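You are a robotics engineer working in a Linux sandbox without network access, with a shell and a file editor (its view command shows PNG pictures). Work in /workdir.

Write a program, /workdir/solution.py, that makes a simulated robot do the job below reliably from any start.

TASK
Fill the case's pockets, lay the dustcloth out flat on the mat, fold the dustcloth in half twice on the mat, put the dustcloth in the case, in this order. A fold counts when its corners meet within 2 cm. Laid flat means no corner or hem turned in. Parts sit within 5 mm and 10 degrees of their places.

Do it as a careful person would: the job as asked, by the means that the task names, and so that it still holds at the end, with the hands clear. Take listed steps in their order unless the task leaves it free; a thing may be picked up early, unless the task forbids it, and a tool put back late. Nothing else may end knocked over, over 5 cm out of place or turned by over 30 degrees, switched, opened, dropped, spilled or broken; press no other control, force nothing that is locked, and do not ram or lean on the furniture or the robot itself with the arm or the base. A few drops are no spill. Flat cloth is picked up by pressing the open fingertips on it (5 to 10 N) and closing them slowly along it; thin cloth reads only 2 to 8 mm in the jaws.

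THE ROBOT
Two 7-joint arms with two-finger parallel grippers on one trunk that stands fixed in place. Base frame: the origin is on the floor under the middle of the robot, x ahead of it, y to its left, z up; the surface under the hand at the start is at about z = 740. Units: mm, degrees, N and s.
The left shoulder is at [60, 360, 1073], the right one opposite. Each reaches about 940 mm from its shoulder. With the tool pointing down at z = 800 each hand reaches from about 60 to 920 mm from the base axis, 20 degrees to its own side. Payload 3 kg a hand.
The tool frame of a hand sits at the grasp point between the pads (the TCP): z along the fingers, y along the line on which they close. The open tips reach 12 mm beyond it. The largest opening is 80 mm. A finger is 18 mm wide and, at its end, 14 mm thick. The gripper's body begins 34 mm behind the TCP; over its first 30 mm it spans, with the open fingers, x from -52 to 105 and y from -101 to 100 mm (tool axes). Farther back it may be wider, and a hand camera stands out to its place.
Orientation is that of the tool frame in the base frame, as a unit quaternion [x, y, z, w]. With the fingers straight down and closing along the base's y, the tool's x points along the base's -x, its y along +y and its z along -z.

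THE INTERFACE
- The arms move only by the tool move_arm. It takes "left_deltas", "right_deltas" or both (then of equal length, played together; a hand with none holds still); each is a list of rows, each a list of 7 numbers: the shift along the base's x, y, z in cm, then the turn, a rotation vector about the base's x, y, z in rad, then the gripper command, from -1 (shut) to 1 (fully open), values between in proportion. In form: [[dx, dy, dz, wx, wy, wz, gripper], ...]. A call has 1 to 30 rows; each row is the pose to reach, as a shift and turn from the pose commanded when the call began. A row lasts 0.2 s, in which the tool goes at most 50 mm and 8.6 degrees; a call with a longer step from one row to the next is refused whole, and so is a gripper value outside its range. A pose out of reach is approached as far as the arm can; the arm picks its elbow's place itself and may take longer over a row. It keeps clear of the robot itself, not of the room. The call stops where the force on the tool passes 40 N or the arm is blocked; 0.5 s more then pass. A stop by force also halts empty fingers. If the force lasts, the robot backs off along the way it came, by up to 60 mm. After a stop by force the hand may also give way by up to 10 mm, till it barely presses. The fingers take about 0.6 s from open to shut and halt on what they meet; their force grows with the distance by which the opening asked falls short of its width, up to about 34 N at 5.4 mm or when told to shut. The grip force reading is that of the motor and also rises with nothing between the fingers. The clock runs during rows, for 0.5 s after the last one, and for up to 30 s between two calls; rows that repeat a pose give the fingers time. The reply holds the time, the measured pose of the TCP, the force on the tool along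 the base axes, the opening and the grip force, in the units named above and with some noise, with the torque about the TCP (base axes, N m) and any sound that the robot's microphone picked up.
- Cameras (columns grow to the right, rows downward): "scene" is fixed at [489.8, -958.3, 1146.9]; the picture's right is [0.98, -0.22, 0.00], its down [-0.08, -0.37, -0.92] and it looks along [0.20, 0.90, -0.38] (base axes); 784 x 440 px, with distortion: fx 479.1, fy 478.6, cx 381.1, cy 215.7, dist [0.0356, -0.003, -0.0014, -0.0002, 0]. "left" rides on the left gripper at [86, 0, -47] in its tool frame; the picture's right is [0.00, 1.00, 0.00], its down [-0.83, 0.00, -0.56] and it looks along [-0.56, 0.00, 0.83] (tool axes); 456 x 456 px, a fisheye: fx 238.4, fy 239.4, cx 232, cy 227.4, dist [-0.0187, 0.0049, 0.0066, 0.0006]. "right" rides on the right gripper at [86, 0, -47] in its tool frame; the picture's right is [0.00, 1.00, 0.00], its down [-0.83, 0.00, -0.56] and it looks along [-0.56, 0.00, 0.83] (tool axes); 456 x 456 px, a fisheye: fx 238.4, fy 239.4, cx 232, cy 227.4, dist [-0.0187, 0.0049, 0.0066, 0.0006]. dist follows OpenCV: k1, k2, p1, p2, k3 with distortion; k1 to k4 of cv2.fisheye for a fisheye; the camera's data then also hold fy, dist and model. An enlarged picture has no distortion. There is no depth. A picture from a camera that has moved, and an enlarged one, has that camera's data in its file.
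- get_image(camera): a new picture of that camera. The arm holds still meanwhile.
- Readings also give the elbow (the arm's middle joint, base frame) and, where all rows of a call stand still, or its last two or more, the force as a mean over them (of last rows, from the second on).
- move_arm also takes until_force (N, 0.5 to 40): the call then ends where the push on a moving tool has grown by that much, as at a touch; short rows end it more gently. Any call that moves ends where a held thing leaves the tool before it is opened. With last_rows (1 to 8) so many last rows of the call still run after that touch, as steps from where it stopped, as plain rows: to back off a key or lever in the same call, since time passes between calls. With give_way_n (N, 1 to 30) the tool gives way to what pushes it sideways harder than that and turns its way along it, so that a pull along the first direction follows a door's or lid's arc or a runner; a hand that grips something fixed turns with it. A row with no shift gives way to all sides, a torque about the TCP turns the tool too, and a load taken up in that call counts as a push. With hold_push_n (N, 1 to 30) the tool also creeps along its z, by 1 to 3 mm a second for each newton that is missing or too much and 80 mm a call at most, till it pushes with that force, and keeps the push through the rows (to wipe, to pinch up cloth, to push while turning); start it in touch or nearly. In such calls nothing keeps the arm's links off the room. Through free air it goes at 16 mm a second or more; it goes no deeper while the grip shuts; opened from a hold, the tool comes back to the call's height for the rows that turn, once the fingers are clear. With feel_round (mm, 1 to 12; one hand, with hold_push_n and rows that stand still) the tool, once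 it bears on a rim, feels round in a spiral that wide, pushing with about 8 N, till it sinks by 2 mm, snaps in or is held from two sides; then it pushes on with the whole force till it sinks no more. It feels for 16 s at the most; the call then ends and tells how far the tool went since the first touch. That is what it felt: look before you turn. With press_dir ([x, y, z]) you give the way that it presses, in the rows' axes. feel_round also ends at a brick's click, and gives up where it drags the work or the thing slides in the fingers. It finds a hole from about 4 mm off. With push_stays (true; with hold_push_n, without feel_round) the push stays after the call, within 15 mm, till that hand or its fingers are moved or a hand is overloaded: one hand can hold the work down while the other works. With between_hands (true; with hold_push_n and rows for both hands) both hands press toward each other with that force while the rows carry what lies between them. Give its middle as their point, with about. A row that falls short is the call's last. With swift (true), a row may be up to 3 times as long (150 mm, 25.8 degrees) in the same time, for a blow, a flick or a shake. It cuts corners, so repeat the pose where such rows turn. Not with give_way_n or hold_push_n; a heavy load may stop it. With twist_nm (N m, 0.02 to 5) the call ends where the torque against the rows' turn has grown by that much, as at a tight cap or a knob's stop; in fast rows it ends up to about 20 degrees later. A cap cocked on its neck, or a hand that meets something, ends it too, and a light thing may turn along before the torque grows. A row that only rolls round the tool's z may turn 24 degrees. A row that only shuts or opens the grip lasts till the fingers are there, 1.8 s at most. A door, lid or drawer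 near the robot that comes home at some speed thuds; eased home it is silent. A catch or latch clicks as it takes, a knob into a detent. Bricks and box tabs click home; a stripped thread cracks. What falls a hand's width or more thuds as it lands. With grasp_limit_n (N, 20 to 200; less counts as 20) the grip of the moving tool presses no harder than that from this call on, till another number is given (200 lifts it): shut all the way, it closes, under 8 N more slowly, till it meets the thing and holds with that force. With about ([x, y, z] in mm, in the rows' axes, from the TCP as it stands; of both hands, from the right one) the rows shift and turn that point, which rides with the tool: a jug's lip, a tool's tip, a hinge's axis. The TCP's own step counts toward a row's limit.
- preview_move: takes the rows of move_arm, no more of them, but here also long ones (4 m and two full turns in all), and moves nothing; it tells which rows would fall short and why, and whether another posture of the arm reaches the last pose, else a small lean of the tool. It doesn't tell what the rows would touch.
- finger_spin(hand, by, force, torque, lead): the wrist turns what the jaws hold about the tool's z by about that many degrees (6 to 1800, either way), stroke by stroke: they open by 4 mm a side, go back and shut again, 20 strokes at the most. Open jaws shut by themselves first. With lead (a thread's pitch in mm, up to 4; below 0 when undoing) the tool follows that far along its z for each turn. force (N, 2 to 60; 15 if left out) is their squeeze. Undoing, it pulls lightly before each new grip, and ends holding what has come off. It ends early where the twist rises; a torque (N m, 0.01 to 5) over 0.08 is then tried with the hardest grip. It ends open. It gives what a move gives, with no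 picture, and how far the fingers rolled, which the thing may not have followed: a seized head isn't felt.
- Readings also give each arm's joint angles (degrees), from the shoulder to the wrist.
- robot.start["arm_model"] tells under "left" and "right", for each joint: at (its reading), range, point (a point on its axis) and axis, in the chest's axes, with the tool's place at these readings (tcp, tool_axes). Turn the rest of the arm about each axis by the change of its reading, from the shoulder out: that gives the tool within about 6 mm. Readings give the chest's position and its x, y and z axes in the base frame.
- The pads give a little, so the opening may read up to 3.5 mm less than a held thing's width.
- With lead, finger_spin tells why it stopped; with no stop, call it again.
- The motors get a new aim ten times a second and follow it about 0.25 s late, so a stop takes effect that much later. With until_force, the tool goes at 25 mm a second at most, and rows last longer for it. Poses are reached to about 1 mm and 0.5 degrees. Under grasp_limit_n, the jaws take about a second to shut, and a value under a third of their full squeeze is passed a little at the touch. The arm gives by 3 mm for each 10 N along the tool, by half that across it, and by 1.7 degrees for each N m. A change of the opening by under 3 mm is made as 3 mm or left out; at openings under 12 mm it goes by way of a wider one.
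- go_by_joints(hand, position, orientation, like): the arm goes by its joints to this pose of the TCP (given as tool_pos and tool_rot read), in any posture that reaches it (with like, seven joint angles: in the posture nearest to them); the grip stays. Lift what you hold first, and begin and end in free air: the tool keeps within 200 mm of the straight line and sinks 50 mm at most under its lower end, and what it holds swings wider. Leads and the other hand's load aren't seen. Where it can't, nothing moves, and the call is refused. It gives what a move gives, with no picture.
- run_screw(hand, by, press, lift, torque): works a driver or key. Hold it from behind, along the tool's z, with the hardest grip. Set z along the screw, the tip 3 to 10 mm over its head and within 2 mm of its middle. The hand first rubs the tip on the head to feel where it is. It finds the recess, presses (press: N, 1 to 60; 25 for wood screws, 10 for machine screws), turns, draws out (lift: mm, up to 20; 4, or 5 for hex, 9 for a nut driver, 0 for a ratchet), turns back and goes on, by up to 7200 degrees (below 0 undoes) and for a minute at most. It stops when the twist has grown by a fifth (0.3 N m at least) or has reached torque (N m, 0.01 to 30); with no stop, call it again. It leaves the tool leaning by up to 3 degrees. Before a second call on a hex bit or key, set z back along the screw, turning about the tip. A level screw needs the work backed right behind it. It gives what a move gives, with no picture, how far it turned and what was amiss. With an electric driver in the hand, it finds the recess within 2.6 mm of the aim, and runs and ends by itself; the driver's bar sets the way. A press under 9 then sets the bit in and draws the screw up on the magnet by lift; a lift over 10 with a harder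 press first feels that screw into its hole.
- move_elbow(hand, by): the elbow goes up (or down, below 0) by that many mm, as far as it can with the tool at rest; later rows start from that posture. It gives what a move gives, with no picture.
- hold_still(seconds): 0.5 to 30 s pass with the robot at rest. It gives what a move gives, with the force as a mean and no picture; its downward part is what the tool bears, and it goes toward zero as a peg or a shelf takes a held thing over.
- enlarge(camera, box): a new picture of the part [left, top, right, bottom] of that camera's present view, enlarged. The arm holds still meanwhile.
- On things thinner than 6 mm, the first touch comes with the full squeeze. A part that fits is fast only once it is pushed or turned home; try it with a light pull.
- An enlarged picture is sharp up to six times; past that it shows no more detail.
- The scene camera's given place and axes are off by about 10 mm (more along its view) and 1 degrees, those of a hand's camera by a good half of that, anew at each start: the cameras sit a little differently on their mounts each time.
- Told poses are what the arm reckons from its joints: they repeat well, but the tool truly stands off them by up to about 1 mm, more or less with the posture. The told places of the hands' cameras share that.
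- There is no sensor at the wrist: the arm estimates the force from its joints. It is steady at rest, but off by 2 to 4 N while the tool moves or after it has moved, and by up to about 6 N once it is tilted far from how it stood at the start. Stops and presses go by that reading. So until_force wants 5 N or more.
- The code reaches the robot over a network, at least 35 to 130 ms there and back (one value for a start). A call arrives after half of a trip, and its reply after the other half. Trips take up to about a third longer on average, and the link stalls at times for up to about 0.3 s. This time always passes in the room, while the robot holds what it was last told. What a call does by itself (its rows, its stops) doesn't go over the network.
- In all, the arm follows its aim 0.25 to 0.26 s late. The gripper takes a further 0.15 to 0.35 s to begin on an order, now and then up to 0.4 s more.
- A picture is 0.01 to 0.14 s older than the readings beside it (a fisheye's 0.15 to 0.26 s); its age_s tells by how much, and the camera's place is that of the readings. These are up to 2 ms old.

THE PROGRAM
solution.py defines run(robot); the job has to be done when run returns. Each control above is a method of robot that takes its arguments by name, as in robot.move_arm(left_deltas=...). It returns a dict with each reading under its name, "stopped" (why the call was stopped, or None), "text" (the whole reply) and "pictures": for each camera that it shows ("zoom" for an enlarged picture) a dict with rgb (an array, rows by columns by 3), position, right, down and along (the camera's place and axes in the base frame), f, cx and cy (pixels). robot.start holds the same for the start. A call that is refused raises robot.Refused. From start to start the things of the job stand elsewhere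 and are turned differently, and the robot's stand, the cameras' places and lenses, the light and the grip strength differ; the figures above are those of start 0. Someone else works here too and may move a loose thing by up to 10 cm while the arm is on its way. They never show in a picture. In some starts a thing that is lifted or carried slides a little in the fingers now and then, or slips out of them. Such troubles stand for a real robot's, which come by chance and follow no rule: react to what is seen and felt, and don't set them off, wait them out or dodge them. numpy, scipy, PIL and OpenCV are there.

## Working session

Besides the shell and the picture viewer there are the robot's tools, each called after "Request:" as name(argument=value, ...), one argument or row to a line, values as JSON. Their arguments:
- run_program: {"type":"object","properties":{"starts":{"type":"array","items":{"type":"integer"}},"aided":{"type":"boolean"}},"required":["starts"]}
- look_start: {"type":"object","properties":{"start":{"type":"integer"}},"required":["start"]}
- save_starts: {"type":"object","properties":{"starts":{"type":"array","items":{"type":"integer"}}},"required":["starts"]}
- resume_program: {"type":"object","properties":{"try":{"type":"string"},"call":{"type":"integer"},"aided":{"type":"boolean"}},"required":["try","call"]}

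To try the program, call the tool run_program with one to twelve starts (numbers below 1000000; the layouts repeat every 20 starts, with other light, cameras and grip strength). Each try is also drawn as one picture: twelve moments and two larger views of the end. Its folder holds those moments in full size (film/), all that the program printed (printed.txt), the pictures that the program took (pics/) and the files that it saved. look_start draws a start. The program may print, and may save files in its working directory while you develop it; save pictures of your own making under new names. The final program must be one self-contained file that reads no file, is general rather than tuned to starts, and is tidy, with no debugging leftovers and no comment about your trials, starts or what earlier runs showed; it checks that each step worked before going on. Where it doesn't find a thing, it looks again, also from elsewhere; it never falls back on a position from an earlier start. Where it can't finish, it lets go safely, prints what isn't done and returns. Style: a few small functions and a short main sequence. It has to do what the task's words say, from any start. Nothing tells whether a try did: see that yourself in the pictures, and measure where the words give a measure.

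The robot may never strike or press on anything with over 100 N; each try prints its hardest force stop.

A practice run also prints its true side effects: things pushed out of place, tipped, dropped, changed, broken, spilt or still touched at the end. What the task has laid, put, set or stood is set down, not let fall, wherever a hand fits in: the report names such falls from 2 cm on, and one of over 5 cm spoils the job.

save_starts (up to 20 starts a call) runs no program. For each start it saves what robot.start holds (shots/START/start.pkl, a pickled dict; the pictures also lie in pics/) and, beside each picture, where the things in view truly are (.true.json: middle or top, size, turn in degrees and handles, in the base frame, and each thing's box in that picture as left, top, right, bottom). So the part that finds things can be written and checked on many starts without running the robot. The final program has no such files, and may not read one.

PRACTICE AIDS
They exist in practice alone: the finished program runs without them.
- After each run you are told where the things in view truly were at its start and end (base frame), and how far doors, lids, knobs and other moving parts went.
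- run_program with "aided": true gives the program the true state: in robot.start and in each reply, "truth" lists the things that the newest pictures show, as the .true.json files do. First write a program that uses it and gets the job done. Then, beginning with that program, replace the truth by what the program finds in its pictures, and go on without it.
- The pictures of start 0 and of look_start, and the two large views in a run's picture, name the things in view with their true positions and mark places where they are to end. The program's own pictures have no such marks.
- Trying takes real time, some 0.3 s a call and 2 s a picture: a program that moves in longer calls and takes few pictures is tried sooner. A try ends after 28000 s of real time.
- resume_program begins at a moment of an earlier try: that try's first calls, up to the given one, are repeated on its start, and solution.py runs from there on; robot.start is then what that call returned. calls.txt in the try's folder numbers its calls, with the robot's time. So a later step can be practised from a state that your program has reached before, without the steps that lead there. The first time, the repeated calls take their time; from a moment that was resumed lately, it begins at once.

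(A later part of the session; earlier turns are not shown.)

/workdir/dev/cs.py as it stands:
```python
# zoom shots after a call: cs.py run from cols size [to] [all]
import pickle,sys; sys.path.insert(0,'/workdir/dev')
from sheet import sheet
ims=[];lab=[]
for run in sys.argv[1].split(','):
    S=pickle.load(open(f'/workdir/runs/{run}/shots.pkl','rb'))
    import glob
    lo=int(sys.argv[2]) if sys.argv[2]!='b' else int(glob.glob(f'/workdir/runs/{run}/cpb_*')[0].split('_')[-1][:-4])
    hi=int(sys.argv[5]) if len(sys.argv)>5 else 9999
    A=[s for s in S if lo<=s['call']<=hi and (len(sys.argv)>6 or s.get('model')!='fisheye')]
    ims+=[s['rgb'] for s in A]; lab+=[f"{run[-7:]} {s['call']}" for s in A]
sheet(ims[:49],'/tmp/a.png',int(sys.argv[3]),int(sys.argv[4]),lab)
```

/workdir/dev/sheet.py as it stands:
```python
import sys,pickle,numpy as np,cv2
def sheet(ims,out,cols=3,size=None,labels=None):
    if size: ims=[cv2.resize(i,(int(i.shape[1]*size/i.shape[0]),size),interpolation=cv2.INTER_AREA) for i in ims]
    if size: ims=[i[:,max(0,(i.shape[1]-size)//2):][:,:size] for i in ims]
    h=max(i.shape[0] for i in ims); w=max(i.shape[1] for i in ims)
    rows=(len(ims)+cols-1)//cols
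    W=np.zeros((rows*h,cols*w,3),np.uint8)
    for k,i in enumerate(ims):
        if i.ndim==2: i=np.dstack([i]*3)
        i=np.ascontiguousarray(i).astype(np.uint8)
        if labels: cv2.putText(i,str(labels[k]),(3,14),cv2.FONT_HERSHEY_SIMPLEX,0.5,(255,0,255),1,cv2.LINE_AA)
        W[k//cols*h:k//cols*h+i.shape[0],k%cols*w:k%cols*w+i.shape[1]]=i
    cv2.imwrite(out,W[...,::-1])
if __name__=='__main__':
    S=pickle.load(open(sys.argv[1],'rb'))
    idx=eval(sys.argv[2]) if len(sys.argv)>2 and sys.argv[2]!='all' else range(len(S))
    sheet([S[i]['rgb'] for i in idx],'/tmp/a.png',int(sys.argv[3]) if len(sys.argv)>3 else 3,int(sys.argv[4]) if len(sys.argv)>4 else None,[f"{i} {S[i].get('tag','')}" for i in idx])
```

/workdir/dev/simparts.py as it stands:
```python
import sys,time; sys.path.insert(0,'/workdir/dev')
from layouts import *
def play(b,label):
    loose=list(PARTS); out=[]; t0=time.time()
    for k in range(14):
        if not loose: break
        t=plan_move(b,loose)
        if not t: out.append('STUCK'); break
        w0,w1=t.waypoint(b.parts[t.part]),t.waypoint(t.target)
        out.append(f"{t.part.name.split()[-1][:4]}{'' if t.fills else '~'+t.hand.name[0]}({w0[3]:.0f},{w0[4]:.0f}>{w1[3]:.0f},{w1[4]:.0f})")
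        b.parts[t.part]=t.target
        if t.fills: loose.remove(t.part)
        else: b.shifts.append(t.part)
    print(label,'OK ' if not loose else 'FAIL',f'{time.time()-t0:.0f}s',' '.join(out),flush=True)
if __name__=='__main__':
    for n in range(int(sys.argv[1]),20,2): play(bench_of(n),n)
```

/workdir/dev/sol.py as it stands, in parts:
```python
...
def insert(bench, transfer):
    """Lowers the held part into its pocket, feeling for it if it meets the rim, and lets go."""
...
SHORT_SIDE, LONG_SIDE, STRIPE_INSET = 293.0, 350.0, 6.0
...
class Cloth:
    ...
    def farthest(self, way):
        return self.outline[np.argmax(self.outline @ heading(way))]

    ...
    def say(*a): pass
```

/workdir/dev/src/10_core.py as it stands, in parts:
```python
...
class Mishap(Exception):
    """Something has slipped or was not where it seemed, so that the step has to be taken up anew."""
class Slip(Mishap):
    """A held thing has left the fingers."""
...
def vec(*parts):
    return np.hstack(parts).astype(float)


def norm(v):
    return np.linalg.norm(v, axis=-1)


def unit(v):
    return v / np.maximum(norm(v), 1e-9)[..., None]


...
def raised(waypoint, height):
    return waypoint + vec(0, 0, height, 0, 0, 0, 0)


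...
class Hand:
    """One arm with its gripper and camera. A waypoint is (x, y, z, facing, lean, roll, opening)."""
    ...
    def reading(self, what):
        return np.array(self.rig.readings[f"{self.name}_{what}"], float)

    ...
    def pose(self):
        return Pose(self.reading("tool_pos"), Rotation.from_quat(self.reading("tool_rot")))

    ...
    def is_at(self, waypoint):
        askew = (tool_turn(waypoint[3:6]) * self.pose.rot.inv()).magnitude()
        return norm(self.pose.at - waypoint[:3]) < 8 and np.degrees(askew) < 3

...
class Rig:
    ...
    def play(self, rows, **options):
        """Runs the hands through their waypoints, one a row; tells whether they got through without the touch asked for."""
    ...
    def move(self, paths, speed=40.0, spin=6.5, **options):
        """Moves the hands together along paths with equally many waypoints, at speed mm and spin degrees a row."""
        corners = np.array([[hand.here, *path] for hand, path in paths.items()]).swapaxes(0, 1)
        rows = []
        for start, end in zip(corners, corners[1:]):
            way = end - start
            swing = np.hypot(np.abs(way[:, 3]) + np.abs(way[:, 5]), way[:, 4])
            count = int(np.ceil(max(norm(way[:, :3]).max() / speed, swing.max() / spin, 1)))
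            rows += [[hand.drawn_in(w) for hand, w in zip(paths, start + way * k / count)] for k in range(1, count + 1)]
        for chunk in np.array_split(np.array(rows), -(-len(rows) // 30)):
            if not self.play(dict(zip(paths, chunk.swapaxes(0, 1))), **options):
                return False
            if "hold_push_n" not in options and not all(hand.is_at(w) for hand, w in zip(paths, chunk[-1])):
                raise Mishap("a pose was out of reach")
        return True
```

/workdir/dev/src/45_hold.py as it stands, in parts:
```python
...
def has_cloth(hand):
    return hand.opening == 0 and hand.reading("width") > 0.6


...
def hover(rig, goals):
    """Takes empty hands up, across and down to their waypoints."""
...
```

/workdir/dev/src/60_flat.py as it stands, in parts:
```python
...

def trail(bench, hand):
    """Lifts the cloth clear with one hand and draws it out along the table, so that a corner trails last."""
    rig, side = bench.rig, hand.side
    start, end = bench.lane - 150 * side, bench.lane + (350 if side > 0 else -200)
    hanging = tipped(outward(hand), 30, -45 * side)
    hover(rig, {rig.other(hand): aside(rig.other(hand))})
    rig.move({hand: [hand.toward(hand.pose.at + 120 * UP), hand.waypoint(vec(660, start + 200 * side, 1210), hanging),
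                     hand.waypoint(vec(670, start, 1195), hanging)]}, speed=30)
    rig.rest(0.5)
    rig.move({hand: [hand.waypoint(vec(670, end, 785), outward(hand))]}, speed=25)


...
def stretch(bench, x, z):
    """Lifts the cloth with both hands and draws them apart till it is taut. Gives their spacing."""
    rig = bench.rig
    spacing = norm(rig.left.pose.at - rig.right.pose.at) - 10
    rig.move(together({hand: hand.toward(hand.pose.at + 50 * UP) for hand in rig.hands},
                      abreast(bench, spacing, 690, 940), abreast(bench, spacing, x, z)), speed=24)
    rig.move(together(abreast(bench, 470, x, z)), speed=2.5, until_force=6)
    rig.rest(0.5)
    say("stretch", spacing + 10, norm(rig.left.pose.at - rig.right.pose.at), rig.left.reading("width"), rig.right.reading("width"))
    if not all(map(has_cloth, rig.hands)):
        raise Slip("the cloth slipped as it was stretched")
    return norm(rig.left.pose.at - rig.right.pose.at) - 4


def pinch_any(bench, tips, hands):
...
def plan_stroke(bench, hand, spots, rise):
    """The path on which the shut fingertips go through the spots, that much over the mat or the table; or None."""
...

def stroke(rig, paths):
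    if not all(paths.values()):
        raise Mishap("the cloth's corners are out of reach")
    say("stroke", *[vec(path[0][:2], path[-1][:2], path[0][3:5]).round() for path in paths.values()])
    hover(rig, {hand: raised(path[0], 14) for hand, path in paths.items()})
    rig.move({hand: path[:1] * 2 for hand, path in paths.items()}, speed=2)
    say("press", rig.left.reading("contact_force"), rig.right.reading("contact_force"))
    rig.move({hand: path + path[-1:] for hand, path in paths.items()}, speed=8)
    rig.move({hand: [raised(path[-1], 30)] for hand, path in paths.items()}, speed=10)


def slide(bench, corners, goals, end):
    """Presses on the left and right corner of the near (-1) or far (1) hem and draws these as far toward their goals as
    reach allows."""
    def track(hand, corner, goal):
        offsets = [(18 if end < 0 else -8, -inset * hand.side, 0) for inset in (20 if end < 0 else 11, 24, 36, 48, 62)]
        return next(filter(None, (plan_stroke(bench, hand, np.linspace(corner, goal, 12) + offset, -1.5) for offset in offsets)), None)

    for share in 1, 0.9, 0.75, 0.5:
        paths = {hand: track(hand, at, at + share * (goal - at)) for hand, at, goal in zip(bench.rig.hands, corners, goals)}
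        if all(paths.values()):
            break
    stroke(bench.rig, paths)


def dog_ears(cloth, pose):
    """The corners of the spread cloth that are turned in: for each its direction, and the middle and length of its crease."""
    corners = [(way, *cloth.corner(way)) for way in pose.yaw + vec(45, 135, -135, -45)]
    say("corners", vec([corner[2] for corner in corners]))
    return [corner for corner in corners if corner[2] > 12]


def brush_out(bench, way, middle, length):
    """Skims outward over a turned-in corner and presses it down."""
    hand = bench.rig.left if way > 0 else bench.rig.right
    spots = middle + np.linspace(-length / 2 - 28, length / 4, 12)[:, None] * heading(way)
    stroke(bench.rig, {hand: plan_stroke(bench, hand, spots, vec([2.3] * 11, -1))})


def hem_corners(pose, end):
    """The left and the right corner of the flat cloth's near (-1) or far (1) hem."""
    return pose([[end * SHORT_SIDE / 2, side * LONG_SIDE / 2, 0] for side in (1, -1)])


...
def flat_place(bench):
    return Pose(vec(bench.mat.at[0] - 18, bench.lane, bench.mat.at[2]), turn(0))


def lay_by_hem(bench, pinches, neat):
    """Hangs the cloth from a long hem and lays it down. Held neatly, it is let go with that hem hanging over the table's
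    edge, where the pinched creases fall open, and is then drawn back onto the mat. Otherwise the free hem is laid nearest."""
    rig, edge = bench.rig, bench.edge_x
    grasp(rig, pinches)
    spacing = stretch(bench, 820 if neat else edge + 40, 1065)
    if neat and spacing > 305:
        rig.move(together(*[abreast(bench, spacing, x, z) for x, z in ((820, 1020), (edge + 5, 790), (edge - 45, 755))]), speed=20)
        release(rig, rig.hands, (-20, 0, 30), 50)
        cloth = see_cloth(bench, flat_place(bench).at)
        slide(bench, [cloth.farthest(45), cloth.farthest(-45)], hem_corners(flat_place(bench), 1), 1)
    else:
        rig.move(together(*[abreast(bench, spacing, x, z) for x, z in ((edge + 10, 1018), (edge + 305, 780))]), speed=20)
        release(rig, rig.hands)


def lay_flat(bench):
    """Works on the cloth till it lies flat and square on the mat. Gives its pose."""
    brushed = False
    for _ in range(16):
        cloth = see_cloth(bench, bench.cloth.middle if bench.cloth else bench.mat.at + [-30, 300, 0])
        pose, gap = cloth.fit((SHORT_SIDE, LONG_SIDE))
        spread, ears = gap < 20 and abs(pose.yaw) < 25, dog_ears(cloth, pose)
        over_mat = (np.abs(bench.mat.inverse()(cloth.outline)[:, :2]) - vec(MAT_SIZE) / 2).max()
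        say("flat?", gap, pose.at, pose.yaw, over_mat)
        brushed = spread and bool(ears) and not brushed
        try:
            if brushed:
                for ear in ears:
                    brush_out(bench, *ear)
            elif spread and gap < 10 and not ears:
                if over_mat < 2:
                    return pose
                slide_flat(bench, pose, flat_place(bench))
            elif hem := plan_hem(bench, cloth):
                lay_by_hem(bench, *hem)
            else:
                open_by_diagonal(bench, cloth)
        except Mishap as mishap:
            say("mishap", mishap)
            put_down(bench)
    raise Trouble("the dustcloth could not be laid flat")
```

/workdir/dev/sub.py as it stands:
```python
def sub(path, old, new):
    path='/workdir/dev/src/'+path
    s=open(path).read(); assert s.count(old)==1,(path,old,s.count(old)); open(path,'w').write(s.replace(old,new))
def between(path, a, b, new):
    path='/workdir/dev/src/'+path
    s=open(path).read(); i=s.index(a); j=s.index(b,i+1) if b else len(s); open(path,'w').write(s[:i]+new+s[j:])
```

```bash
cd /workdir; cat > /tmp/e1.py <<'E'
import sys; sys.path.insert(0,'/workdir/dev')
from sub import *
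sub('45_hold.py','hand.reading("width") > 0.6','hand.reading("width") > 1.0')
sub('10_core.py','''            if "hold_push_n" not in options and not all(hand.is_at(w) for hand, w in zip(paths, chunk[-1])):
                raise Mishap("a pose was out of reach")
''','''            if not all(map(Hand.is_at, paths, chunk[-1])):
                self.play(dict(zip(paths, chunk[-1][:, None])), **options)
            if not all(map(Hand.is_at, paths, chunk[-1])):
                raise Mishap("a pose was out of reach")
''')
sub('60_flat.py','''    say("stretch", spacing + 10, norm(rig.left.pose.at - rig.right.pose.at), rig.left.reading("width"), rig.right.reading("width"))
    if not all(map(has_cloth, rig.hands)):
        raise Slip("the cloth slipped as it was stretched")
    return norm(rig.left.pose.at - rig.right.pose.at) - 4
''','''    say("stretch", spacing + 10, norm(rig.left.pose.at - rig.right.pose.at), rig.left.reading("width"), rig.right.reading("width"))
    spacing = norm(rig.left.pose.at - rig.right.pose.at)
    if spacing > 462 or not all(map(has_cloth, rig.hands)):
        raise Slip("the cloth slipped as it was stretched")
    return spacing - 4
''')
between('60_flat.py','def stroke(','def dog_ears','''def stroke(rig, paths):
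    """Sets the fingertips down, draws them along their paths and lifts them. One call does it, so that the push stays even."""
    if not all(paths.values()):
        raise Mishap("the cloth's corners are out of reach")
    say("stroke", *[vec(path[0][:2], path[-1][:2], path[0][3:5]).round() for path in paths.values()])
    hover(rig, {hand: raised(path[0], 13) for hand, path in paths.items()})
    rig.play({hand: [raised(path[0], z) for z in (9, 6, 4, 2, 1, 0, 0)] + path + [raised(path[-1], z) for z in (0, 0, 6, 15, 30)]
              for hand, path in paths.items()})


def slide(bench, corners, goals, end):
    """Presses on the left and right corner of the near (-1) or far (1) hem and draws these as far toward their goals as
    reach allows, keeping the hem taut."""
    def track(hand, corner, goal):
        offsets = [(18 if end < 0 else -8, -inset * hand.side, 0) for inset in (20 if end < 0 else 11, 24, 36, 48, 62)]
        spots = np.linspace(corner, goal, STROKE_ROWS)
        return next(filter(None, (plan_stroke(bench, hand, spots + offset, -2.8) for offset in offsets)), None)

    goals = np.mean(goals, 0) + np.outer([0.5, -0.5], unit(goals[0] - goals[1])) * (max(norm(corners[0] - corners[1]), LONG_SIDE) + 2)
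    for share in 1, 0.9, 0.75, 0.5:
        paths = {hand: track(hand, at, at + share * (goal - at)) for hand, at, goal in zip(bench.rig.hands, corners, goals)}
        if all(paths.values()):
            break
    stroke(bench.rig, paths)


''')
sub('60_flat.py','''length / 4, 12)[:, None]''','''length / 4, STROKE_ROWS)[:, None]''')
sub('60_flat.py','''vec([2.3] * 11, -1)''','''vec([2.3] * (STROKE_ROWS - 1), -1)''')
sub('60_flat.py','''def trail(bench''','''STROKE_ROWS = 18


def trail(bench''')
sub('60_flat.py','''        slide(bench, [cloth.farthest(45), cloth.farthest(-45)], hem_corners(flat_place(bench), 1), 1)
''','''        corners = cloth.farthest(45), cloth.farthest(-45)
        if abs(norm(corners[0] - corners[1]) - LONG_SIDE) < 40:
            slide(bench, corners, hem_corners(flat_place(bench), 1), 1)
''')
E
python3 /tmp/e1.py; grep -n "hold_push_n\|pressing(" dev/src/*.py | cut -c1-160; grep -h -A1 "stroke" runs/123_start6/log.txt | head -30 | cut -c1-160; grep "flat?" runs/123_*/log.txt | cut -c1-120 | awk '$5<30' | head -60
```

```text
dev/src/40_parts.py:245:        rig.play({hand: [hand.toward()] * 2}, hold_push_n=8, feel_round=5, press_dir=[0, 0, -1])
dev/src/45_hold.py:19:def pressing(push):
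dev/src/45_hold.py:20:    return {"hold_push_n": push, "press_dir": [0, 0, -1]} if push else {}
dev/src/45_hold.py:68:            rig.play({hand: rows(hand, hand.reading("width")) for hand in hands}, **pressing(push))
[273 t554.9] stroke [717. 115. 869. 134.   0.  22.] [ 727. -211.  868. -196.  -40.   22.]
[275 t561.6] press [-0.3 -1.3  7.2] [-1.6 -0.3  4.2]
--
[281 t572.8] stroke [852. 111. 884. 140.   0.  22.]
[283 t579.7] press [ 0.5 -3.1  3.5] [-0.2 -0.8 -1.3]
--
[303 t625.1] stroke [727. 131. 869. 134.   0.  22.] [ 728. -205.  868. -196.  -40.   22.]
[305 t631.9] press [ 1.1 -2.5  7.1] [-3.9 -1.5  7.6]
--
[325 t683.5] stroke [728. 132. 869. 134.   0.  22.] [ 729. -204.  868. -196.  -40.   22.]
[327 t690.0] press [-4.7  1.2  9.6] [-1.3  0.7  4.8]
--
[347 t742.5] stroke [728. 131. 869. 134.   0.  22.] [ 727. -204.  868. -196.  -40.   22.]
[349 t749.1] press [-3.6 -1.   8.8] [-2.3 -1.1  2.8]
--
[369 t801.9] stroke [727. 132. 869. 134.   0.  22.] [ 728. -204.  868. -196.  -40.   22.]
[371 t808.6] press [ 0.9 -2.2  7. ] [-2.5 -1.9  5.5]
--
[391 t861.1] stroke [727. 133. 869. 134.   0.  22.] [ 727. -204.  868. -196.  -40.   22.]
[393 t867.7] press [-0.9 -2.5  9.7] [-1.5 -0.9  3.7]
--
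[413 t919.7] stroke [728. 132. 869. 134.   0.  22.] [ 728. -205.  868. -196.  -40.   22.]
[415 t926.3] press [-1.1  0.1  7.7] [-2.1 -1.3  3.8]
--
[435 t978.8] stroke [728. 134. 869. 134.   0.  22.] [ 730. -203.  868. -196.  -40.   22.]
[437 t985.5] press [-3.5  1.3  8. ] [-1.1 -1.1  2.4]
--
[457 t1038.1] stroke [728. 135. 869. 134.   0.  22.] [ 730. -203.  868. -196.  -40.   22.]
[459 t1044.7] press [-3.1 -0.1  9.4] [-3.6 -1.8  4.7]
--
```

```bash
cd /workdir; grep "flat?" runs/123_*/log.txt | sed 's/runs.123_//; s/.log.txt//' | awk '$4<30' | cut -c1-120 | head -70; python3 dev/cs.py 123_start6 255 6 290 400
```

```text
start1:[251 t488.9] flat? 8.2 [717.3 -23.9 743. ] -0.3 -2.3
start1:[397 t859.8] flat? 25.8 [729.  -22.2 743. ] -1.9 -0.6
start1:[421 t918.5] flat? 7.1 [718.4 -27.3 743. ] 0.3 -5.0
start10:[282 t566.1] flat? 6.6 [715.4 -26.7 743. ] -0.5 -3.0
start10:[389 t840.8] flat? 7.2 [715.9 -31.7 743. ] 0.2 -3.0
start10:[562 t1299.9] flat? 8.2 [722.2 -33.9 743. ] -0.3 -8.0
start11:[300 t585.2] flat? 28.6 [729.1  73.6 743. ] -1.9 -2.8
start11:[322 t643.8] flat? 7.1 [717.9  65.4 743. ] 0.9 -4.0
start12:[307 t637.5] flat? 7.5 [718.4  71.2 743. ] 0.5 -4.0
start18:[306 t609.0] flat? 28.8 [732.5 -25.2 743. ] -0.4 -4.8
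start18:[328 t668.0] flat? 7.0 [719.  -28.5 743. ] 0.2 -5.0
start5:[313 t655.5] flat? 29.0 [744.6 -13.7 743. ] 1.7 0.5
start6:[281 t572.8] flat? 13.8 [724.5 -21.5 743. ] -2.8 5.8
start6:[289 t588.4] flat? 13.8 [724.3 -21.6 743. ] -2.8 5.4
start6:[311 t643.0] flat? 15.6 [717.3 -25.5 743. ] -1.1 -2.9
start6:[333 t701.3] flat? 14.6 [718.5 -24.6 743. ] -1.4 -2.2
start6:[355 t760.6] flat? 12.5 [718.1 -25.5 743. ] -1.1 -3.2
start6:[377 t819.9] flat? 10.6 [717.4 -28.9 743. ] -0.3 -5.0
start6:[399 t879.2] flat? 17.4 [720. -25. 743.] -1.0 -2.9
start6:[421 t937.7] flat? 14.6 [717.2 -25.8 743. ] -1.1 -4.3
start6:[443 t996.8] flat? 14.9 [716.4 -25.  743. ] -1.2 -2.8
start6:[465 t1056.1] flat? 16.9 [718.7 -25.  743. ] -1.8 -2.7
start6:[487 t1115.0] flat? 14.0 [719.5 -26.3 743. ] -0.6 -4.8
start6:[509 t1173.7] flat? 16.5 [720.  -26.5 743. ] -0.9 -5.6
start6:[532 t1235.3] flat? 15.9 [715.7 -24.9 743. ] -1.5 -2.0
start7:[311 t651.9] flat? 5.6 [722.8 -28.7 743. ] -0.6 -7.2
start7:[440 t993.1] flat? 6.7 [712.6 -30.5 743. ] 0.8 -1.0
start7:[448 t1008.6] flat? 6.3 [712.5 -30.  743. ] 0.9 -0.7
start7:[462 t1036.4] flat? 5.9 [667.2 -58.8 743. ] 0.7 44.3
start7:[470 t1053.0] flat? 7.3 [722.2 -32.4 743. ] -0.4 -11.3
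start8:[297 t626.4] flat? 27.7 [744.6 -31.2 743. ] -3.3 -8.0
start8:[319 t688.0] flat? 8.9 [718.4 -31.9 743. ] -0.1 -4.0
start9:[339 t703.8] flat? 7.8 [717.2 -31.9 743. ] 1.7 -1.0
```

View /tmp/a.png

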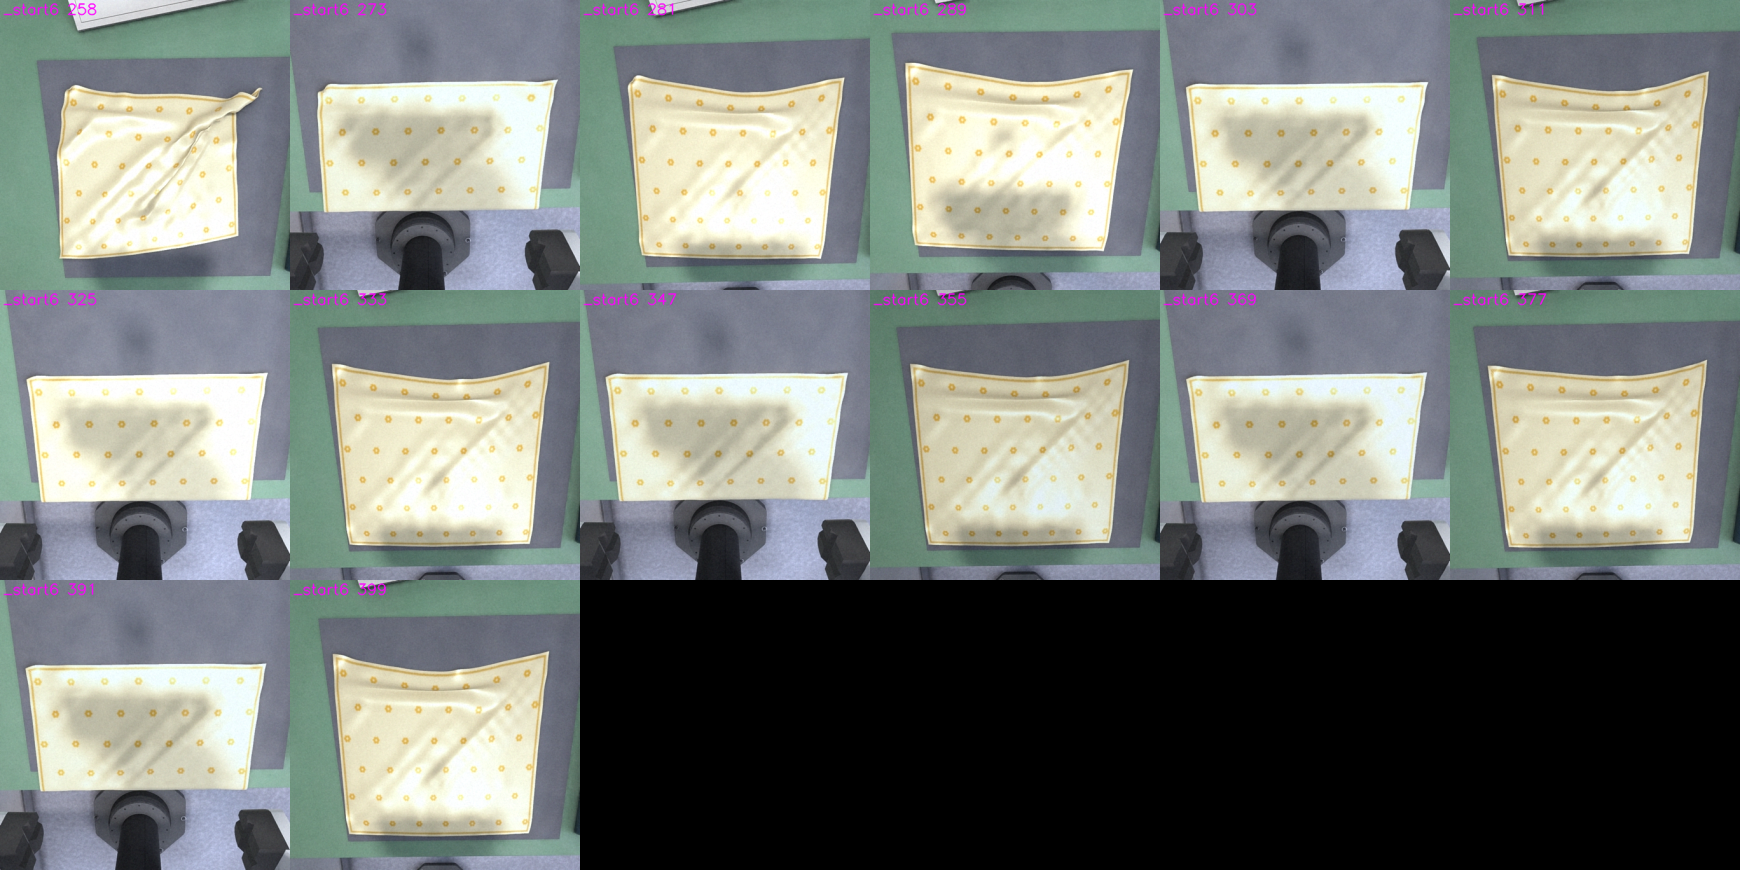

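```bash
cd /workdir; python3 - <<'E'
import sys; sys.path.insert(0,'/workdir/dev')
from sub import *
sub('60_flat.py','(max(norm(corners[0] - corners[1]), LONG_SIDE) + 2)','max(norm(corners[0] - corners[1]) + 4, LONG_SIDE)')
sub('60_flat.py','gap < 10 and','gap < 11 and')
E
grep "\] insert\|\] felt" runs/123_*/log.txt | sed 's/runs.123_//; s/.log.txt//' | cut -c1-175 | head -100
```

```text
start1:[61 t91.3] insert thread lock bottle depth 13.7 aimed 14.0 [-0.3 -0.1  0.3] [0.4 1.8 0. ] [ 896.3 -399.1  818.5  -16.    19.9   -0.2    0. ]
start1:[82 t124.8] insert grease pot depth 13.9 aimed 14.0 [-0.2 -0.7  0.1] [ 1.   0.9 -0.4] [ 889.6 -326.5  805.1  -31.    19.7   -0.1    0. ]
start1:[104 t158.5] insert bit box depth 7.7 aimed 8.3 [-0.3 -0.1  0.6] [-0.7  0.2 -0.9] [ 815.9 -483.   802.5   -0.2   29.9   -0.1    0. ]
start1:[125 t189.1] insert wax stick depth 14.0 aimed 14.0 [-0.1 -0.3 -0. ] [-0.8  0.1  0.8] [ 815.1 -404.9  822.   -30.3   19.8   -0.2    0. ]
start1:[146 t222.3] insert tape roll depth 6.7 aimed 6.9 [-0.5  0.5  0.2] [ 0.2  0.6 -0.4] [ 814.5 -332.7  801.9  -30.5   20.3   -0.1    0. ]
start1:[168 t262.8] insert short screwdriver depth 35.9 aimed 35.0 [-0.3  0.3 -0.9] [-0.3  3.2 -1.7] [ 889.1 -485.4  826.7 -134.8  -39.9   -0.1    0. ]
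start10:[64 t96.5] insert thread lock bottle depth 13.4 aimed 14.0 [0.5 0.4 0.6] [1.6 0.  0.9] [ 894.4 -397.8  818.4  -15.8   19.8   -0.2    0. ]
start10:[85 t134.4] insert grease pot depth 13.9 aimed 14.0 [-0.3 -0.5  0.1] [ 2.6 -0.3  0.6] [ 887.7 -325.3  805.2  -31.2   19.9    0.1    0. ]
start10:[106 t168.3] insert bit box depth 10.2 aimed 8.9 [-0.5  0.1 -1.3] [2.9 1.  1.7] [ 813.1 -480.3  801.9  -90.4   20.1    0.     0. ]
start10:[128 t205.5] insert wax stick depth 13.9 aimed 14.0 [0.1 0.2 0.1] [ 1.6 -1.3  1.8] [ 812.7 -403.4  822.5  -30.2   19.8   -0.     0. ]
start10:[150 t241.2] insert tape roll depth 6.4 aimed 6.4 [-0.3 -0.8  0. ] [ 2.2 -0.6 -0.5] [ 813.5 -331.9  802.   -15.3   20.1   -0.1    0. ]
start10:[185 t306.9] insert short screwdriver depth 34.0 aimed 35.0 [0.1 0.1 1. ] [ 4.5 -2.2  4.4] [ 887.1 -484.   826.7 -129.9  -40.1    0.1    0. ]
start11:[61 t93.7] insert thread lock bottle depth 13.8 aimed 14.0 [-0.4  0.3  0.2] [-0.7  0.1 -2. ] [ 894.1 -299.6  817.8  -14.9   39.8    0.3    0. ]
start11:[83 t132.2] insert grease pot depth 13.9 aimed 14.0 [-0.   0.1  0.1] [ 0.1  0.5 -0.9] [ 886.9 -226.5  805.7  -30.4   20.1   -0.1    0. ]
start11:[104 t166.0] insert bit box depth 1.3 aimed 9.3 [-0.  -0.2  8. ] [-1.5 -1.4 -1. ] [ 812.6 -383.1  802.   -90.3   19.9   -0.2    0. ]
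start11:[106 t171.1] felt [-0.7  0.6  0. ] 9.3
start11:[141 t225.3] insert tape roll depth 1.5 aimed 6.8 [ 0.1 -0.6  5.3] [ 0.2 -0.4  0.6] [ 812.8 -233.5  802.1   -0.3   19.8    0.3    0. ]
start11:[143 t229.6] felt [ 0.1  0.6 -0.3] 7.1
start11:[186 t311.2] insert wax stick depth 14.0 aimed 14.0 [-0.3  0.6 -0. ] [ 0.1 -1.7  1.1] [ 812.2 -305.2  822.5  -29.8   19.9   -0.1    0. ]
start11:[221 t371.6] insert short screwdriver depth 35.1 aimed 35.0 [ 0.3  0.2 -0.1] [-1.4  1.3  0.5] [ 887.2 -386.4  826.7 -120.3  -40.4    0.1    0. ]
start12:[61 t87.7] insert thread lock bottle depth 12.6 aimed 14.0 [0.3 0.6 1.4] [-1.3 -2.1  0.9] [ 894.3 -297.9  818.2  -15.8   20.     0.3    0. ]
start12:[83 t126.3] insert grease pot depth 13.6 aimed 14.0 [-0.5  0.   0.4] [-0.2 -0.8  1.5] [ 888.7 -225.   804.5  -31.    30.2    0.1    0. ]
start12:[105 t160.5] insert bit box depth 9.4 aimed 10.0 [0.2 0.  0.6] [-2.2 -1.8  1.3] [ 813.4 -382.2  802.    -0.4   20.1    0.2    0. ]
start12:[126 t189.6] insert wax stick depth 13.9 aimed 14.0 [0.8 0.4 0.1] [-1.7 -0.8  3.4] [ 813.4 -303.6  822.5  -30.2   19.8   -0.     0. ]
start12:[147 t227.3] insert short screwdriver depth 34.3 aimed 35.0 [ 0.9 -0.6  0.7] [-1.6  0.3  0.4] [ 889.3 -384.7  826.8 -115.1  -54.7   -0.2    0. ]
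start12:[191 t324.4] insert tape roll depth 9.2 aimed 9.3 [-0.3  0.   0.1] [-0.2 -0.9  1.6] [ 814.3 -231.   799.6 -225.1   -0.2    0.     0. ]
start13:[64 t99.4] insert thread lock bottle depth 14.0 aimed 14.0 [ 0.1 -0.3  0. ] [-2.6 -2.2  0.5] [ 894.2 -399.1  817.5  -14.5   19.9    0.     0. ]
start13:[85 t135.2] insert grease pot depth 13.8 aimed 14.0 [0.1 0.3 0.2] [-2.5 -0.6 -0.6] [ 887.7 -326.7  804.8  -28.9   20.     0.2    0. ]
start13:[106 t170.5] insert tape roll depth 1.4 aimed 7.1 [ 0.5 -0.1  5.7] [-2.7 -0.6  0.7] [ 813.1 -333.2  802.1  -14.2   19.8   -0.3    0. ]
start13:[108 t188.6] felt [ 1.7  6.5 -3.1] 10.2
start13:[192 t345.2] insert bit box depth 2.2 aimed 9.6 [0.5 0.8 7.4] [-2.8 -0.7 -1.3] [ 813.8 -476.5  801.3   -1.1   10.1   -0.5    0. ]
start13:[194 t363.8] felt [-4.2 -4.5 -2.9] 12.5
start13:[330 t584.5] insert bit box depth 1.4 aimed 9.2 [-0.4  0.1  7.8] [-2.1  0.4 -1.9] [ 810.3 -476.8  802.    -2.2   20.     0.1    0. ]
start13:[332 t603.4] felt [-2.9 -5.9 -2.8] 12.0
start13:[386 t689.9] insert wax stick depth 14.3 aimed 14.0 [-0.1 -0.5 -0.3] [-3.9 -1.1 -1. ] [ 812.  -410.1  821.8  -32.1   19.8   -0.     0. ]
start18:[64 t93.5] insert thread lock bottle depth 13.6 aimed 14.0 [-0.1  0.5  0.4] [ 0.1 -0.3 -1.2] [ 894.4 -398.7  818.1  -16.    20.    -0.2    0. ]
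start18:[85 t128.6] insert grease pot depth 13.1 aimed 14.0 [-0.2 -0.2  0.9] [ 0.3 -0.7  1.4] [ 887.9 -325.9  804.7  -31.    20.     0.     0. ]
start18:[106 t163.6] insert tape roll depth 6.8 aimed 7.2 [-0.2  0.4  0.4] [ 0.3 -0.4  0.7] [ 813.7 -333.   801.9  -15.7   19.7    0.1    0. ]
start18:[141 t217.1] insert bit box depth 9.2 aimed 8.6 [-0.1  0.2 -0.6] [ 1.9 -0.4 -0.6] [ 813.3 -483.   801.9    0.2   20.    -0.1    0. ]
start18:[162 t247.2] insert wax stick depth 14.1 aimed 14.0 [-0.3  0.3 -0.1] [ 2.2 -0.7  0.4] [ 813.6 -404.9  821.9  -30.2   20.     0.     0. ]
start18:[197 t311.7] insert short screwdriver depth -0.9 aimed 35.0 [-0.3 -0.7 35.9] [1.7 1.  1.6] [ 887.  -486.   826.3 -130.   -40.3   -0.1    0. ]
start18:[199 t319.7] felt [ 1.4  3.5 -0. ] 34.9
start2:[64 t90.7] insert thread lock bottle depth 13.9 aimed 14.0 [-0.6  0.5  0.1] [-1.9 -0.1 -1.9] [ 894.3 -398.8  817.9  -15.7   19.9   -0.3    0. ]
start2:[85 t127.6] insert grease pot depth 12.4 aimed 14.0 [0.4 0.7 1.6] [1.  1.2 1. ] [ 888.3 -326.5  805.4  -30.9   20.2    0.2    0. ]
start2:[120 t187.5] insert tape roll depth 6.9 aimed 6.6 [-0.1 -0.1 -0.3] [ 0.2  1.3 -2.2] [ 813.1 -333.   801.9  -16.    20.3   -0.1    0. ]
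start2:[155 t248.8] insert short screwdriver depth 34.6 aimed 35.0 [0.2 0.2 0.4] [ 0.   0.5 -1.8] [ 887.2 -485.6  826.8 -131.3  -40.1   -0.3    0. ]
start5:[64 t94.3] insert thread lock bottle depth 13.1 aimed 14.0 [-0.6 -0.6  0.9] [-2.  -0.1 -1.3] [ 895.2 -399.8  818.   -15.9   19.9    0.3    0. ]
start5:[85 t129.0] insert grease pot depth 13.9 aimed 14.0 [-0.6 -0.4  0.1] [-1.5 -0.8 -0.2] [ 889.7 -327.6  805.6  -31.    19.9   -0.1    0. ]
start5:[106 t161.2] insert bit box depth 1.5 aimed 8.2 [1.  0.8 6.7] [-0.6 -0.8 -1. ] [ 813.9 -483.8  802.   -90.    19.5   -0.2    0. ]
start5:[108 t165.0] felt [-0.5  0.  -0.5] 8.7
start5:[130 t200.6] insert wax stick depth 13.7 aimed 14.0 [0.3 0.1 0.3] [-1.5  0.4  2.5] [ 814.2 -405.8  822.2  -30.6   19.6    0.2    0. ]
start5:[152 t240.8] insert tape roll depth 0.3 aimed 9.1 [-0.2  0.5  8.8] [0.2 1.  0.4] [ 815.7 -332.4  799.7 -225.3    0.3   -0.2    0. ]
start5:[154 t246.1] felt [-0.6 -1.7  0.2] 8.9
start5:[177 t290.5] insert short screwdriver depth 35.4 aimed 35.0 [-0.4 -0.1 -0.4] [-0.4  0.  -1.2] [ 889.6 -485.4  826.7 -135.4  -40.1   -0.1    0. ]
start6:[61 t88.5] insert thread lock bottle depth 14.1 aimed 14.0 [-0.1  0.3 -0.1] [-0.3 -0.5 -0.8] [ 893.  -398.6  818.5  -14.2   19.6    0.1    0. ]
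start6:[82 t128.0] insert grease pot depth 11.5 aimed 14.0 [ 0.5 -0.2  2.5] [ 1.2 -0.6  3.1] [ 886.8 -325.5  804.2  -29.    20.1   -0.1    0. ]
start6:[115 t178.7] insert bit box depth 9.2 aimed 9.5 [ 0.2 -0.2  0.3] [ 1.   0.2 -1.4] [ 812.9 -482.6  802.2    0.4   19.7   -0.4    0. ]
start6:[136 t209.3] insert wax stick depth 13.4 aimed 14.0 [-0.4 -0.9  0.6] [ 0.3  0.5 -1.4] [ 812.  -404.7  821.9  -29.7   20.     0.3    0. ]
start6:[159 t252.1] insert tape roll depth 8.4 aimed 9.4 [ 0.2 -0.4  1. ] [ 0.5 -0.5 -2.1] [ 814.  -332.   799.7 -224.8    0.2   -0.3    0. ]
start6:[182 t298.9] insert short screwdriver depth 35.0 aimed 35.0 [-0.   0.2  0. ] [ 1.  -0.2 -1.2] [ 887.  -484.7  827.3 -130.   -40.1   -0.2    0. ]
start7:[64 t101.5] insert thread lock bottle depth 13.7 aimed 14.0 [0.2 0.2 0.3] [-0.7  0.6 -3.1] [ 893.8 -398.8  818.1  -13.9   20.2    0.4    0. ]
start7:[89 t148.0] insert grease pot depth 13.7 aimed 14.0 [0.5 0.2 0.3] [ 1.1 -0.2 -1.1] [ 887.  -325.4  805.1  -29.2   20.    -0.1    0. ]
start7:[110 t181.6] insert bit box depth 8.7 aimed 8.6 [-0.6 -0.  -0.1] [-0.1  0.5 -0.9] [ 813.3 -482.5  802.     0.5   20.     0.1    0. ]
start7:[131 t212.2] insert wax stick depth 13.8 aimed 14.0 [ 0.1 -0.3  0.2] [ 1.2  1.4 -1.7] [ 812.4 -404.2  822.   -29.9   20.2    0.2    0. ]
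start7:[152 t244.8] insert tape roll depth 6.5 aimed 6.6 [-0.1 -0.1  0.1] [0.5 0.3 0.1] [ 812.1 -332.   802.6  -29.7   30.    -0.2    0. ]
start7:[174 t283.9] insert short screwdriver depth 34.6 aimed 35.0 [0.2 0.2 0.3] [-1.4  1.9  0.1] [ 887.2 -484.9  827.6 -129.7  -39.9   -0.5    0. ]
start8:[61 t93.7] insert thread lock bottle depth 13.9 aimed 14.0 [ 0.1 -0.2  0.1] [0.3 0.8 0.1] [ 896.1 -399.2  818.3  -13.6   20.     0.     0. ]
start8:[82 t131.3] insert grease pot depth 14.1 aimed 14.0 [ 0.4 -0.4 -0.1] [0.4 0.1 0. ] [ 889.7 -326.7  805.5  -28.6   20.1    0.     0. ]
start8:[104 t167.0] insert bit box depth 10.8 aimed 11.0 [ 0.7 -0.3  0.2] [-0.1  1.2 -2.2] [ 814.  -483.2  799.6  -90.1    0.1   -0.1    0. ]
start8:[125 t203.1] insert wax stick depth 13.5 aimed 14.0 [-0.  -0.2  0.5] [ 0.7 -0.6  0.4] [ 814.8 -405.6  822.3  -29.8   19.9    0.3    0. ]
start8:[146 t239.4] insert tape roll depth 7.3 aimed 7.5 [ 0.3 -0.2  0.2] [1.1 1.  0.5] [ 814.4 -333.1  802.1  -29.6   20.2   -0.2    0. ]
start8:[168 t277.7] insert short screwdriver depth 35.7 aimed 35.0 [-0.3  0.  -0.7] [1.4 2.9 0.3] [ 889.2 -484.9  827.  -135.1  -39.6   -0.5    0. ]
start9:[64 t94.4] insert thread lock bottle depth 13.9 aimed 14.0 [-0.4  0.3  0.1] [0.4 0.9 0.6] [ 893.4 -398.4  818.2  -15.1   19.8    0.1    0. ]
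start9:[85 t132.3] insert grease pot depth 10.9 aimed 14.0 [-0.1 -0.1  3.1] [-0.2 -0.1  1.8] [ 887.4 -325.6  805.2  -30.1   30.1    0.6    0. ]
start9:[106 t169.7] insert tape roll depth 6.6 aimed 6.9 [0.4 0.1 0.3] [-0.7  1.   0.3] [ 813.1 -332.5  801.9  -14.8   20.     0.     0. ]
start9:[140 t224.0] insert bit box depth 9.1 aimed 9.3 [-0.   0.9  0.2] [-0.9  0.4 -0.2] [ 812.4 -481.9  802.   -90.4   19.7    0.2    0. ]
start9:[161 t259.3] insert wax stick depth 13.6 aimed 14.0 [ 0.1 -0.2  0.4] [0.  1.2 0.5] [ 812.4 -404.3  822.2  -30.4   19.9   -0.1    0. ]
start9:[210 t346.3] insert short screwdriver depth 34.5 aimed 35.0 [0.4 0.5 0.5] [5.9 1.8 3.2] [ 886.4 -485.   827.4 -130.5  -39.8    0.1    0. ]
```

```bash
cd /workdir; cat dev/mc_drop.py; cat dev/layouts.py; grep "seated?\|mishap" runs/123_start{5,11,18,2}/log.txt | sed 's/runs.123_//; s/.log.txt//' | cut -c1-175 | head -60
```

```text
import sys,time; sys.path.insert(0,'/workdir/dev')
from simparts import *
for seed in range(int(sys.argv[1]),int(sys.argv[2])):
    r=np.random.default_rng(seed); b=bench_of(11 if seed%5==0 else 0)
    p=(BOTTLE,POT,WAX,DRIVER,BOX,TAPE)[seed%6]
    del b.parts[p]
    for q in PARTS:
        if q is not p and PARTS.index(q)<PARTS.index(p): b.parts[q]=seat(b,q,0)
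    loose=[q for q in PARTS if PARTS.index(q)>=PARTS.index(p)]
    H=b.heights(1)
    for _ in range(300):
        c=vec(r.uniform(640,900),b.mat.at[1]+r.uniform(-420,0),0); c[2]=b.floor(c)
        rot=turn(r.uniform(0,360),90) if p not in (BOX,TAPE) and (p is DRIVER or r.random()<0.8) else turn(r.uniform(0,360))
        pose=resting(p,rot,c)
        if b.overlap(H,pose(p.body))<2.6: break
    b.parts[p]=pose
    out=[]; t0=time.time()
    for k in range(12):
        if not loose: break
        t=plan_move(b,loose)
        if not t: out.append('STUCK'); break
        out.append(f"{t.part.name.split()[-1][:4]}{'' if t.fills else '~'+t.hand.name[0]}")
        b.parts[t.part]=t.target
        if t.fills: loose.remove(t.part)
        else: b.shifts.append(t.part)
    print(seed,'OK  ' if not loose else 'FAIL',p.name,(c-[0,b.mat.at[1]+50,0]).round(),'up' if is_upright(pose) else bearing(pose.rot.apply(-UP)).round(),f'{time.time()-t0:.0f}s',' '.join(out),flush=True)
import sys,json,glob,pickle; sys.path.insert(0,'/workdir/dev')
import numpy as np, sol
from sol import *
np.set_printoptions(suppress=True,linewidth=200,precision=1)
class FakeRobot:
    def __init__(s,start): s.start=start
def things(n):
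    T={}
    for f in glob.glob(f'/workdir/shots/{n}/pics/*.true.json'):
        d=json.load(open(f))
        for t in (d if isinstance(d,list) else d['things']): T[t['name']]=t
    return T
def bench_of(n):
    T=things(n); b=Bench(Rig(FakeRobot(pickle.load(open(f'/workdir/shots/{n}/start.pkl','rb')))))
    b.mat=Pose(vec(T['mat']['top']),turn(0)); b.case=Pose(vec(T['case']['top'][0]+74,T['case']['top'][1],740),turn(0)); b.edge_x,b.wall_y=530,b.mat.at[1]+574
    for p in PARTS:
        t=T[p.name]; c=vec(t['centre'])
        if p is DRIVER:
            rot=turn(t['yaw']-90,90); b.parts[p]=Pose(c-rot.apply([0,0,45]),rot); b.parts[p].at[2]+=742-b.parts[p](p.body)[:,2].min()
        else: b.parts[p]=Pose(vec(c[:2],742),turn(t['yaw']+90))
    return b
if __name__=='__main__':
    for n in range(20):
        b=bench_of(n); print(n,b.rig.right.shoulder,bearing(b.parts[DRIVER].rot.apply(-UP)).round(),b.parts[BOX].yaw.round(), things(n)['case']['yaw'], things(n)['mat']['yaw'])
start5:[68 t99.7] seated? thread lock bottle [-0.5  0.6  0. ] ([894.0, -398.0, 812.0], 0)
start5:[89 t134.2] seated? grease pot [-0.9 -0.2  0. ] ([888.0, -326.0, 793.0], 0)
start5:[112 t172.8] seated? bit box [0.5 0.4 0. ] ([814.0, -481.0, 786.0], 0)
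start5:[134 t205.9] seated? wax stick [-0.2  0.6  0. ] ([813.0, -404.0, 803.0], 0)
start5:[159 t258.1] seated? tape roll [ 1.2 -2.2  0. ] ([816.0, -333.0, 784.0], 0)
start5:[181 t299.5] seated? short screwdriver [ 0.7 -0.7  0. ] ([894.0, -480.0, 794.0], 0)
start5:[335 t721.8] mishap stopped in row 11 (left hand): the force on the tool passed its limit at 45 N (the readings are from after the stop); the commanded pose is now the 
start11:[65 t99.1] seated? thread lock bottle [-0.3 -1.5  0. ] ([895.0, -300.0, 812.0], 0)
start11:[87 t137.4] seated? grease pot [-0.2 -1.3  0. ] ([888.0, -227.0, 793.0], 0)
start11:[110 t178.9] seated? bit box [-0.9  0.1  0. ] ([812.0, -381.0, 786.0], 0)
start11:[116 t188.1] mishap the tape roll is not where it seemed
start11:[123 t198.0] mishap the tape roll is not where it seemed
start11:[147 t235.0] seated? tape roll [-0.7 -0.7  0. ] ([813.0, -233.0, 784.0], 0)
start11:[190 t316.4] seated? wax stick [-0.4 -0.5  0. ] ([813.0, -305.0, 803.0], 0)
start11:[225 t380.6] seated? short screwdriver [ 0.3 -1.1  0. ] ([891.0, -381.0, 794.0], 0)
start18:[68 t98.7] seated? thread lock bottle [-0.3  0.2  0. ] ([895.0, -398.0, 812.0], 0)
start18:[89 t133.9] seated? grease pot [-0.4 -1.2  0. ] ([888.0, -326.0, 793.0], 0)
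start18:[110 t168.8] seated? tape roll [-0.3 -0.2  0. ] ([814.0, -332.0, 784.0], 0)
start18:[145 t222.3] seated? bit box [-0.5 -1.   0. ] ([813.0, -484.0, 786.0], 0)
start18:[166 t252.6] seated? wax stick [ 0.2 -1.1  0. ] ([814.0, -405.0, 803.0], 0)
start18:[203 t328.7] seated? short screwdriver [-0.5  0.2  0. ] ([891.0, -480.0, 794.0], 0)
start2:[68 t96.0] seated? thread lock bottle [-0.7  0.6  0. ] ([894.0, -397.0, 812.0], 0)
start2:[89 t132.8] seated? grease pot [0.4 0.5 0. ] ([889.0, -325.0, 793.0], 0)
start2:[101 t155.5] mishap stopped in row 18 (right hand): the held thing left the tool; the commanded pose is now the measured one
start2:[124 t192.7] seated? tape roll [-0.9 -0.5  0. ] ([813.0, -333.0, 784.0], 0)
start2:[159 t257.8] seated? short screwdriver [-0. -1.  0.] ([892.0, -481.0, 794.0], 0)
```

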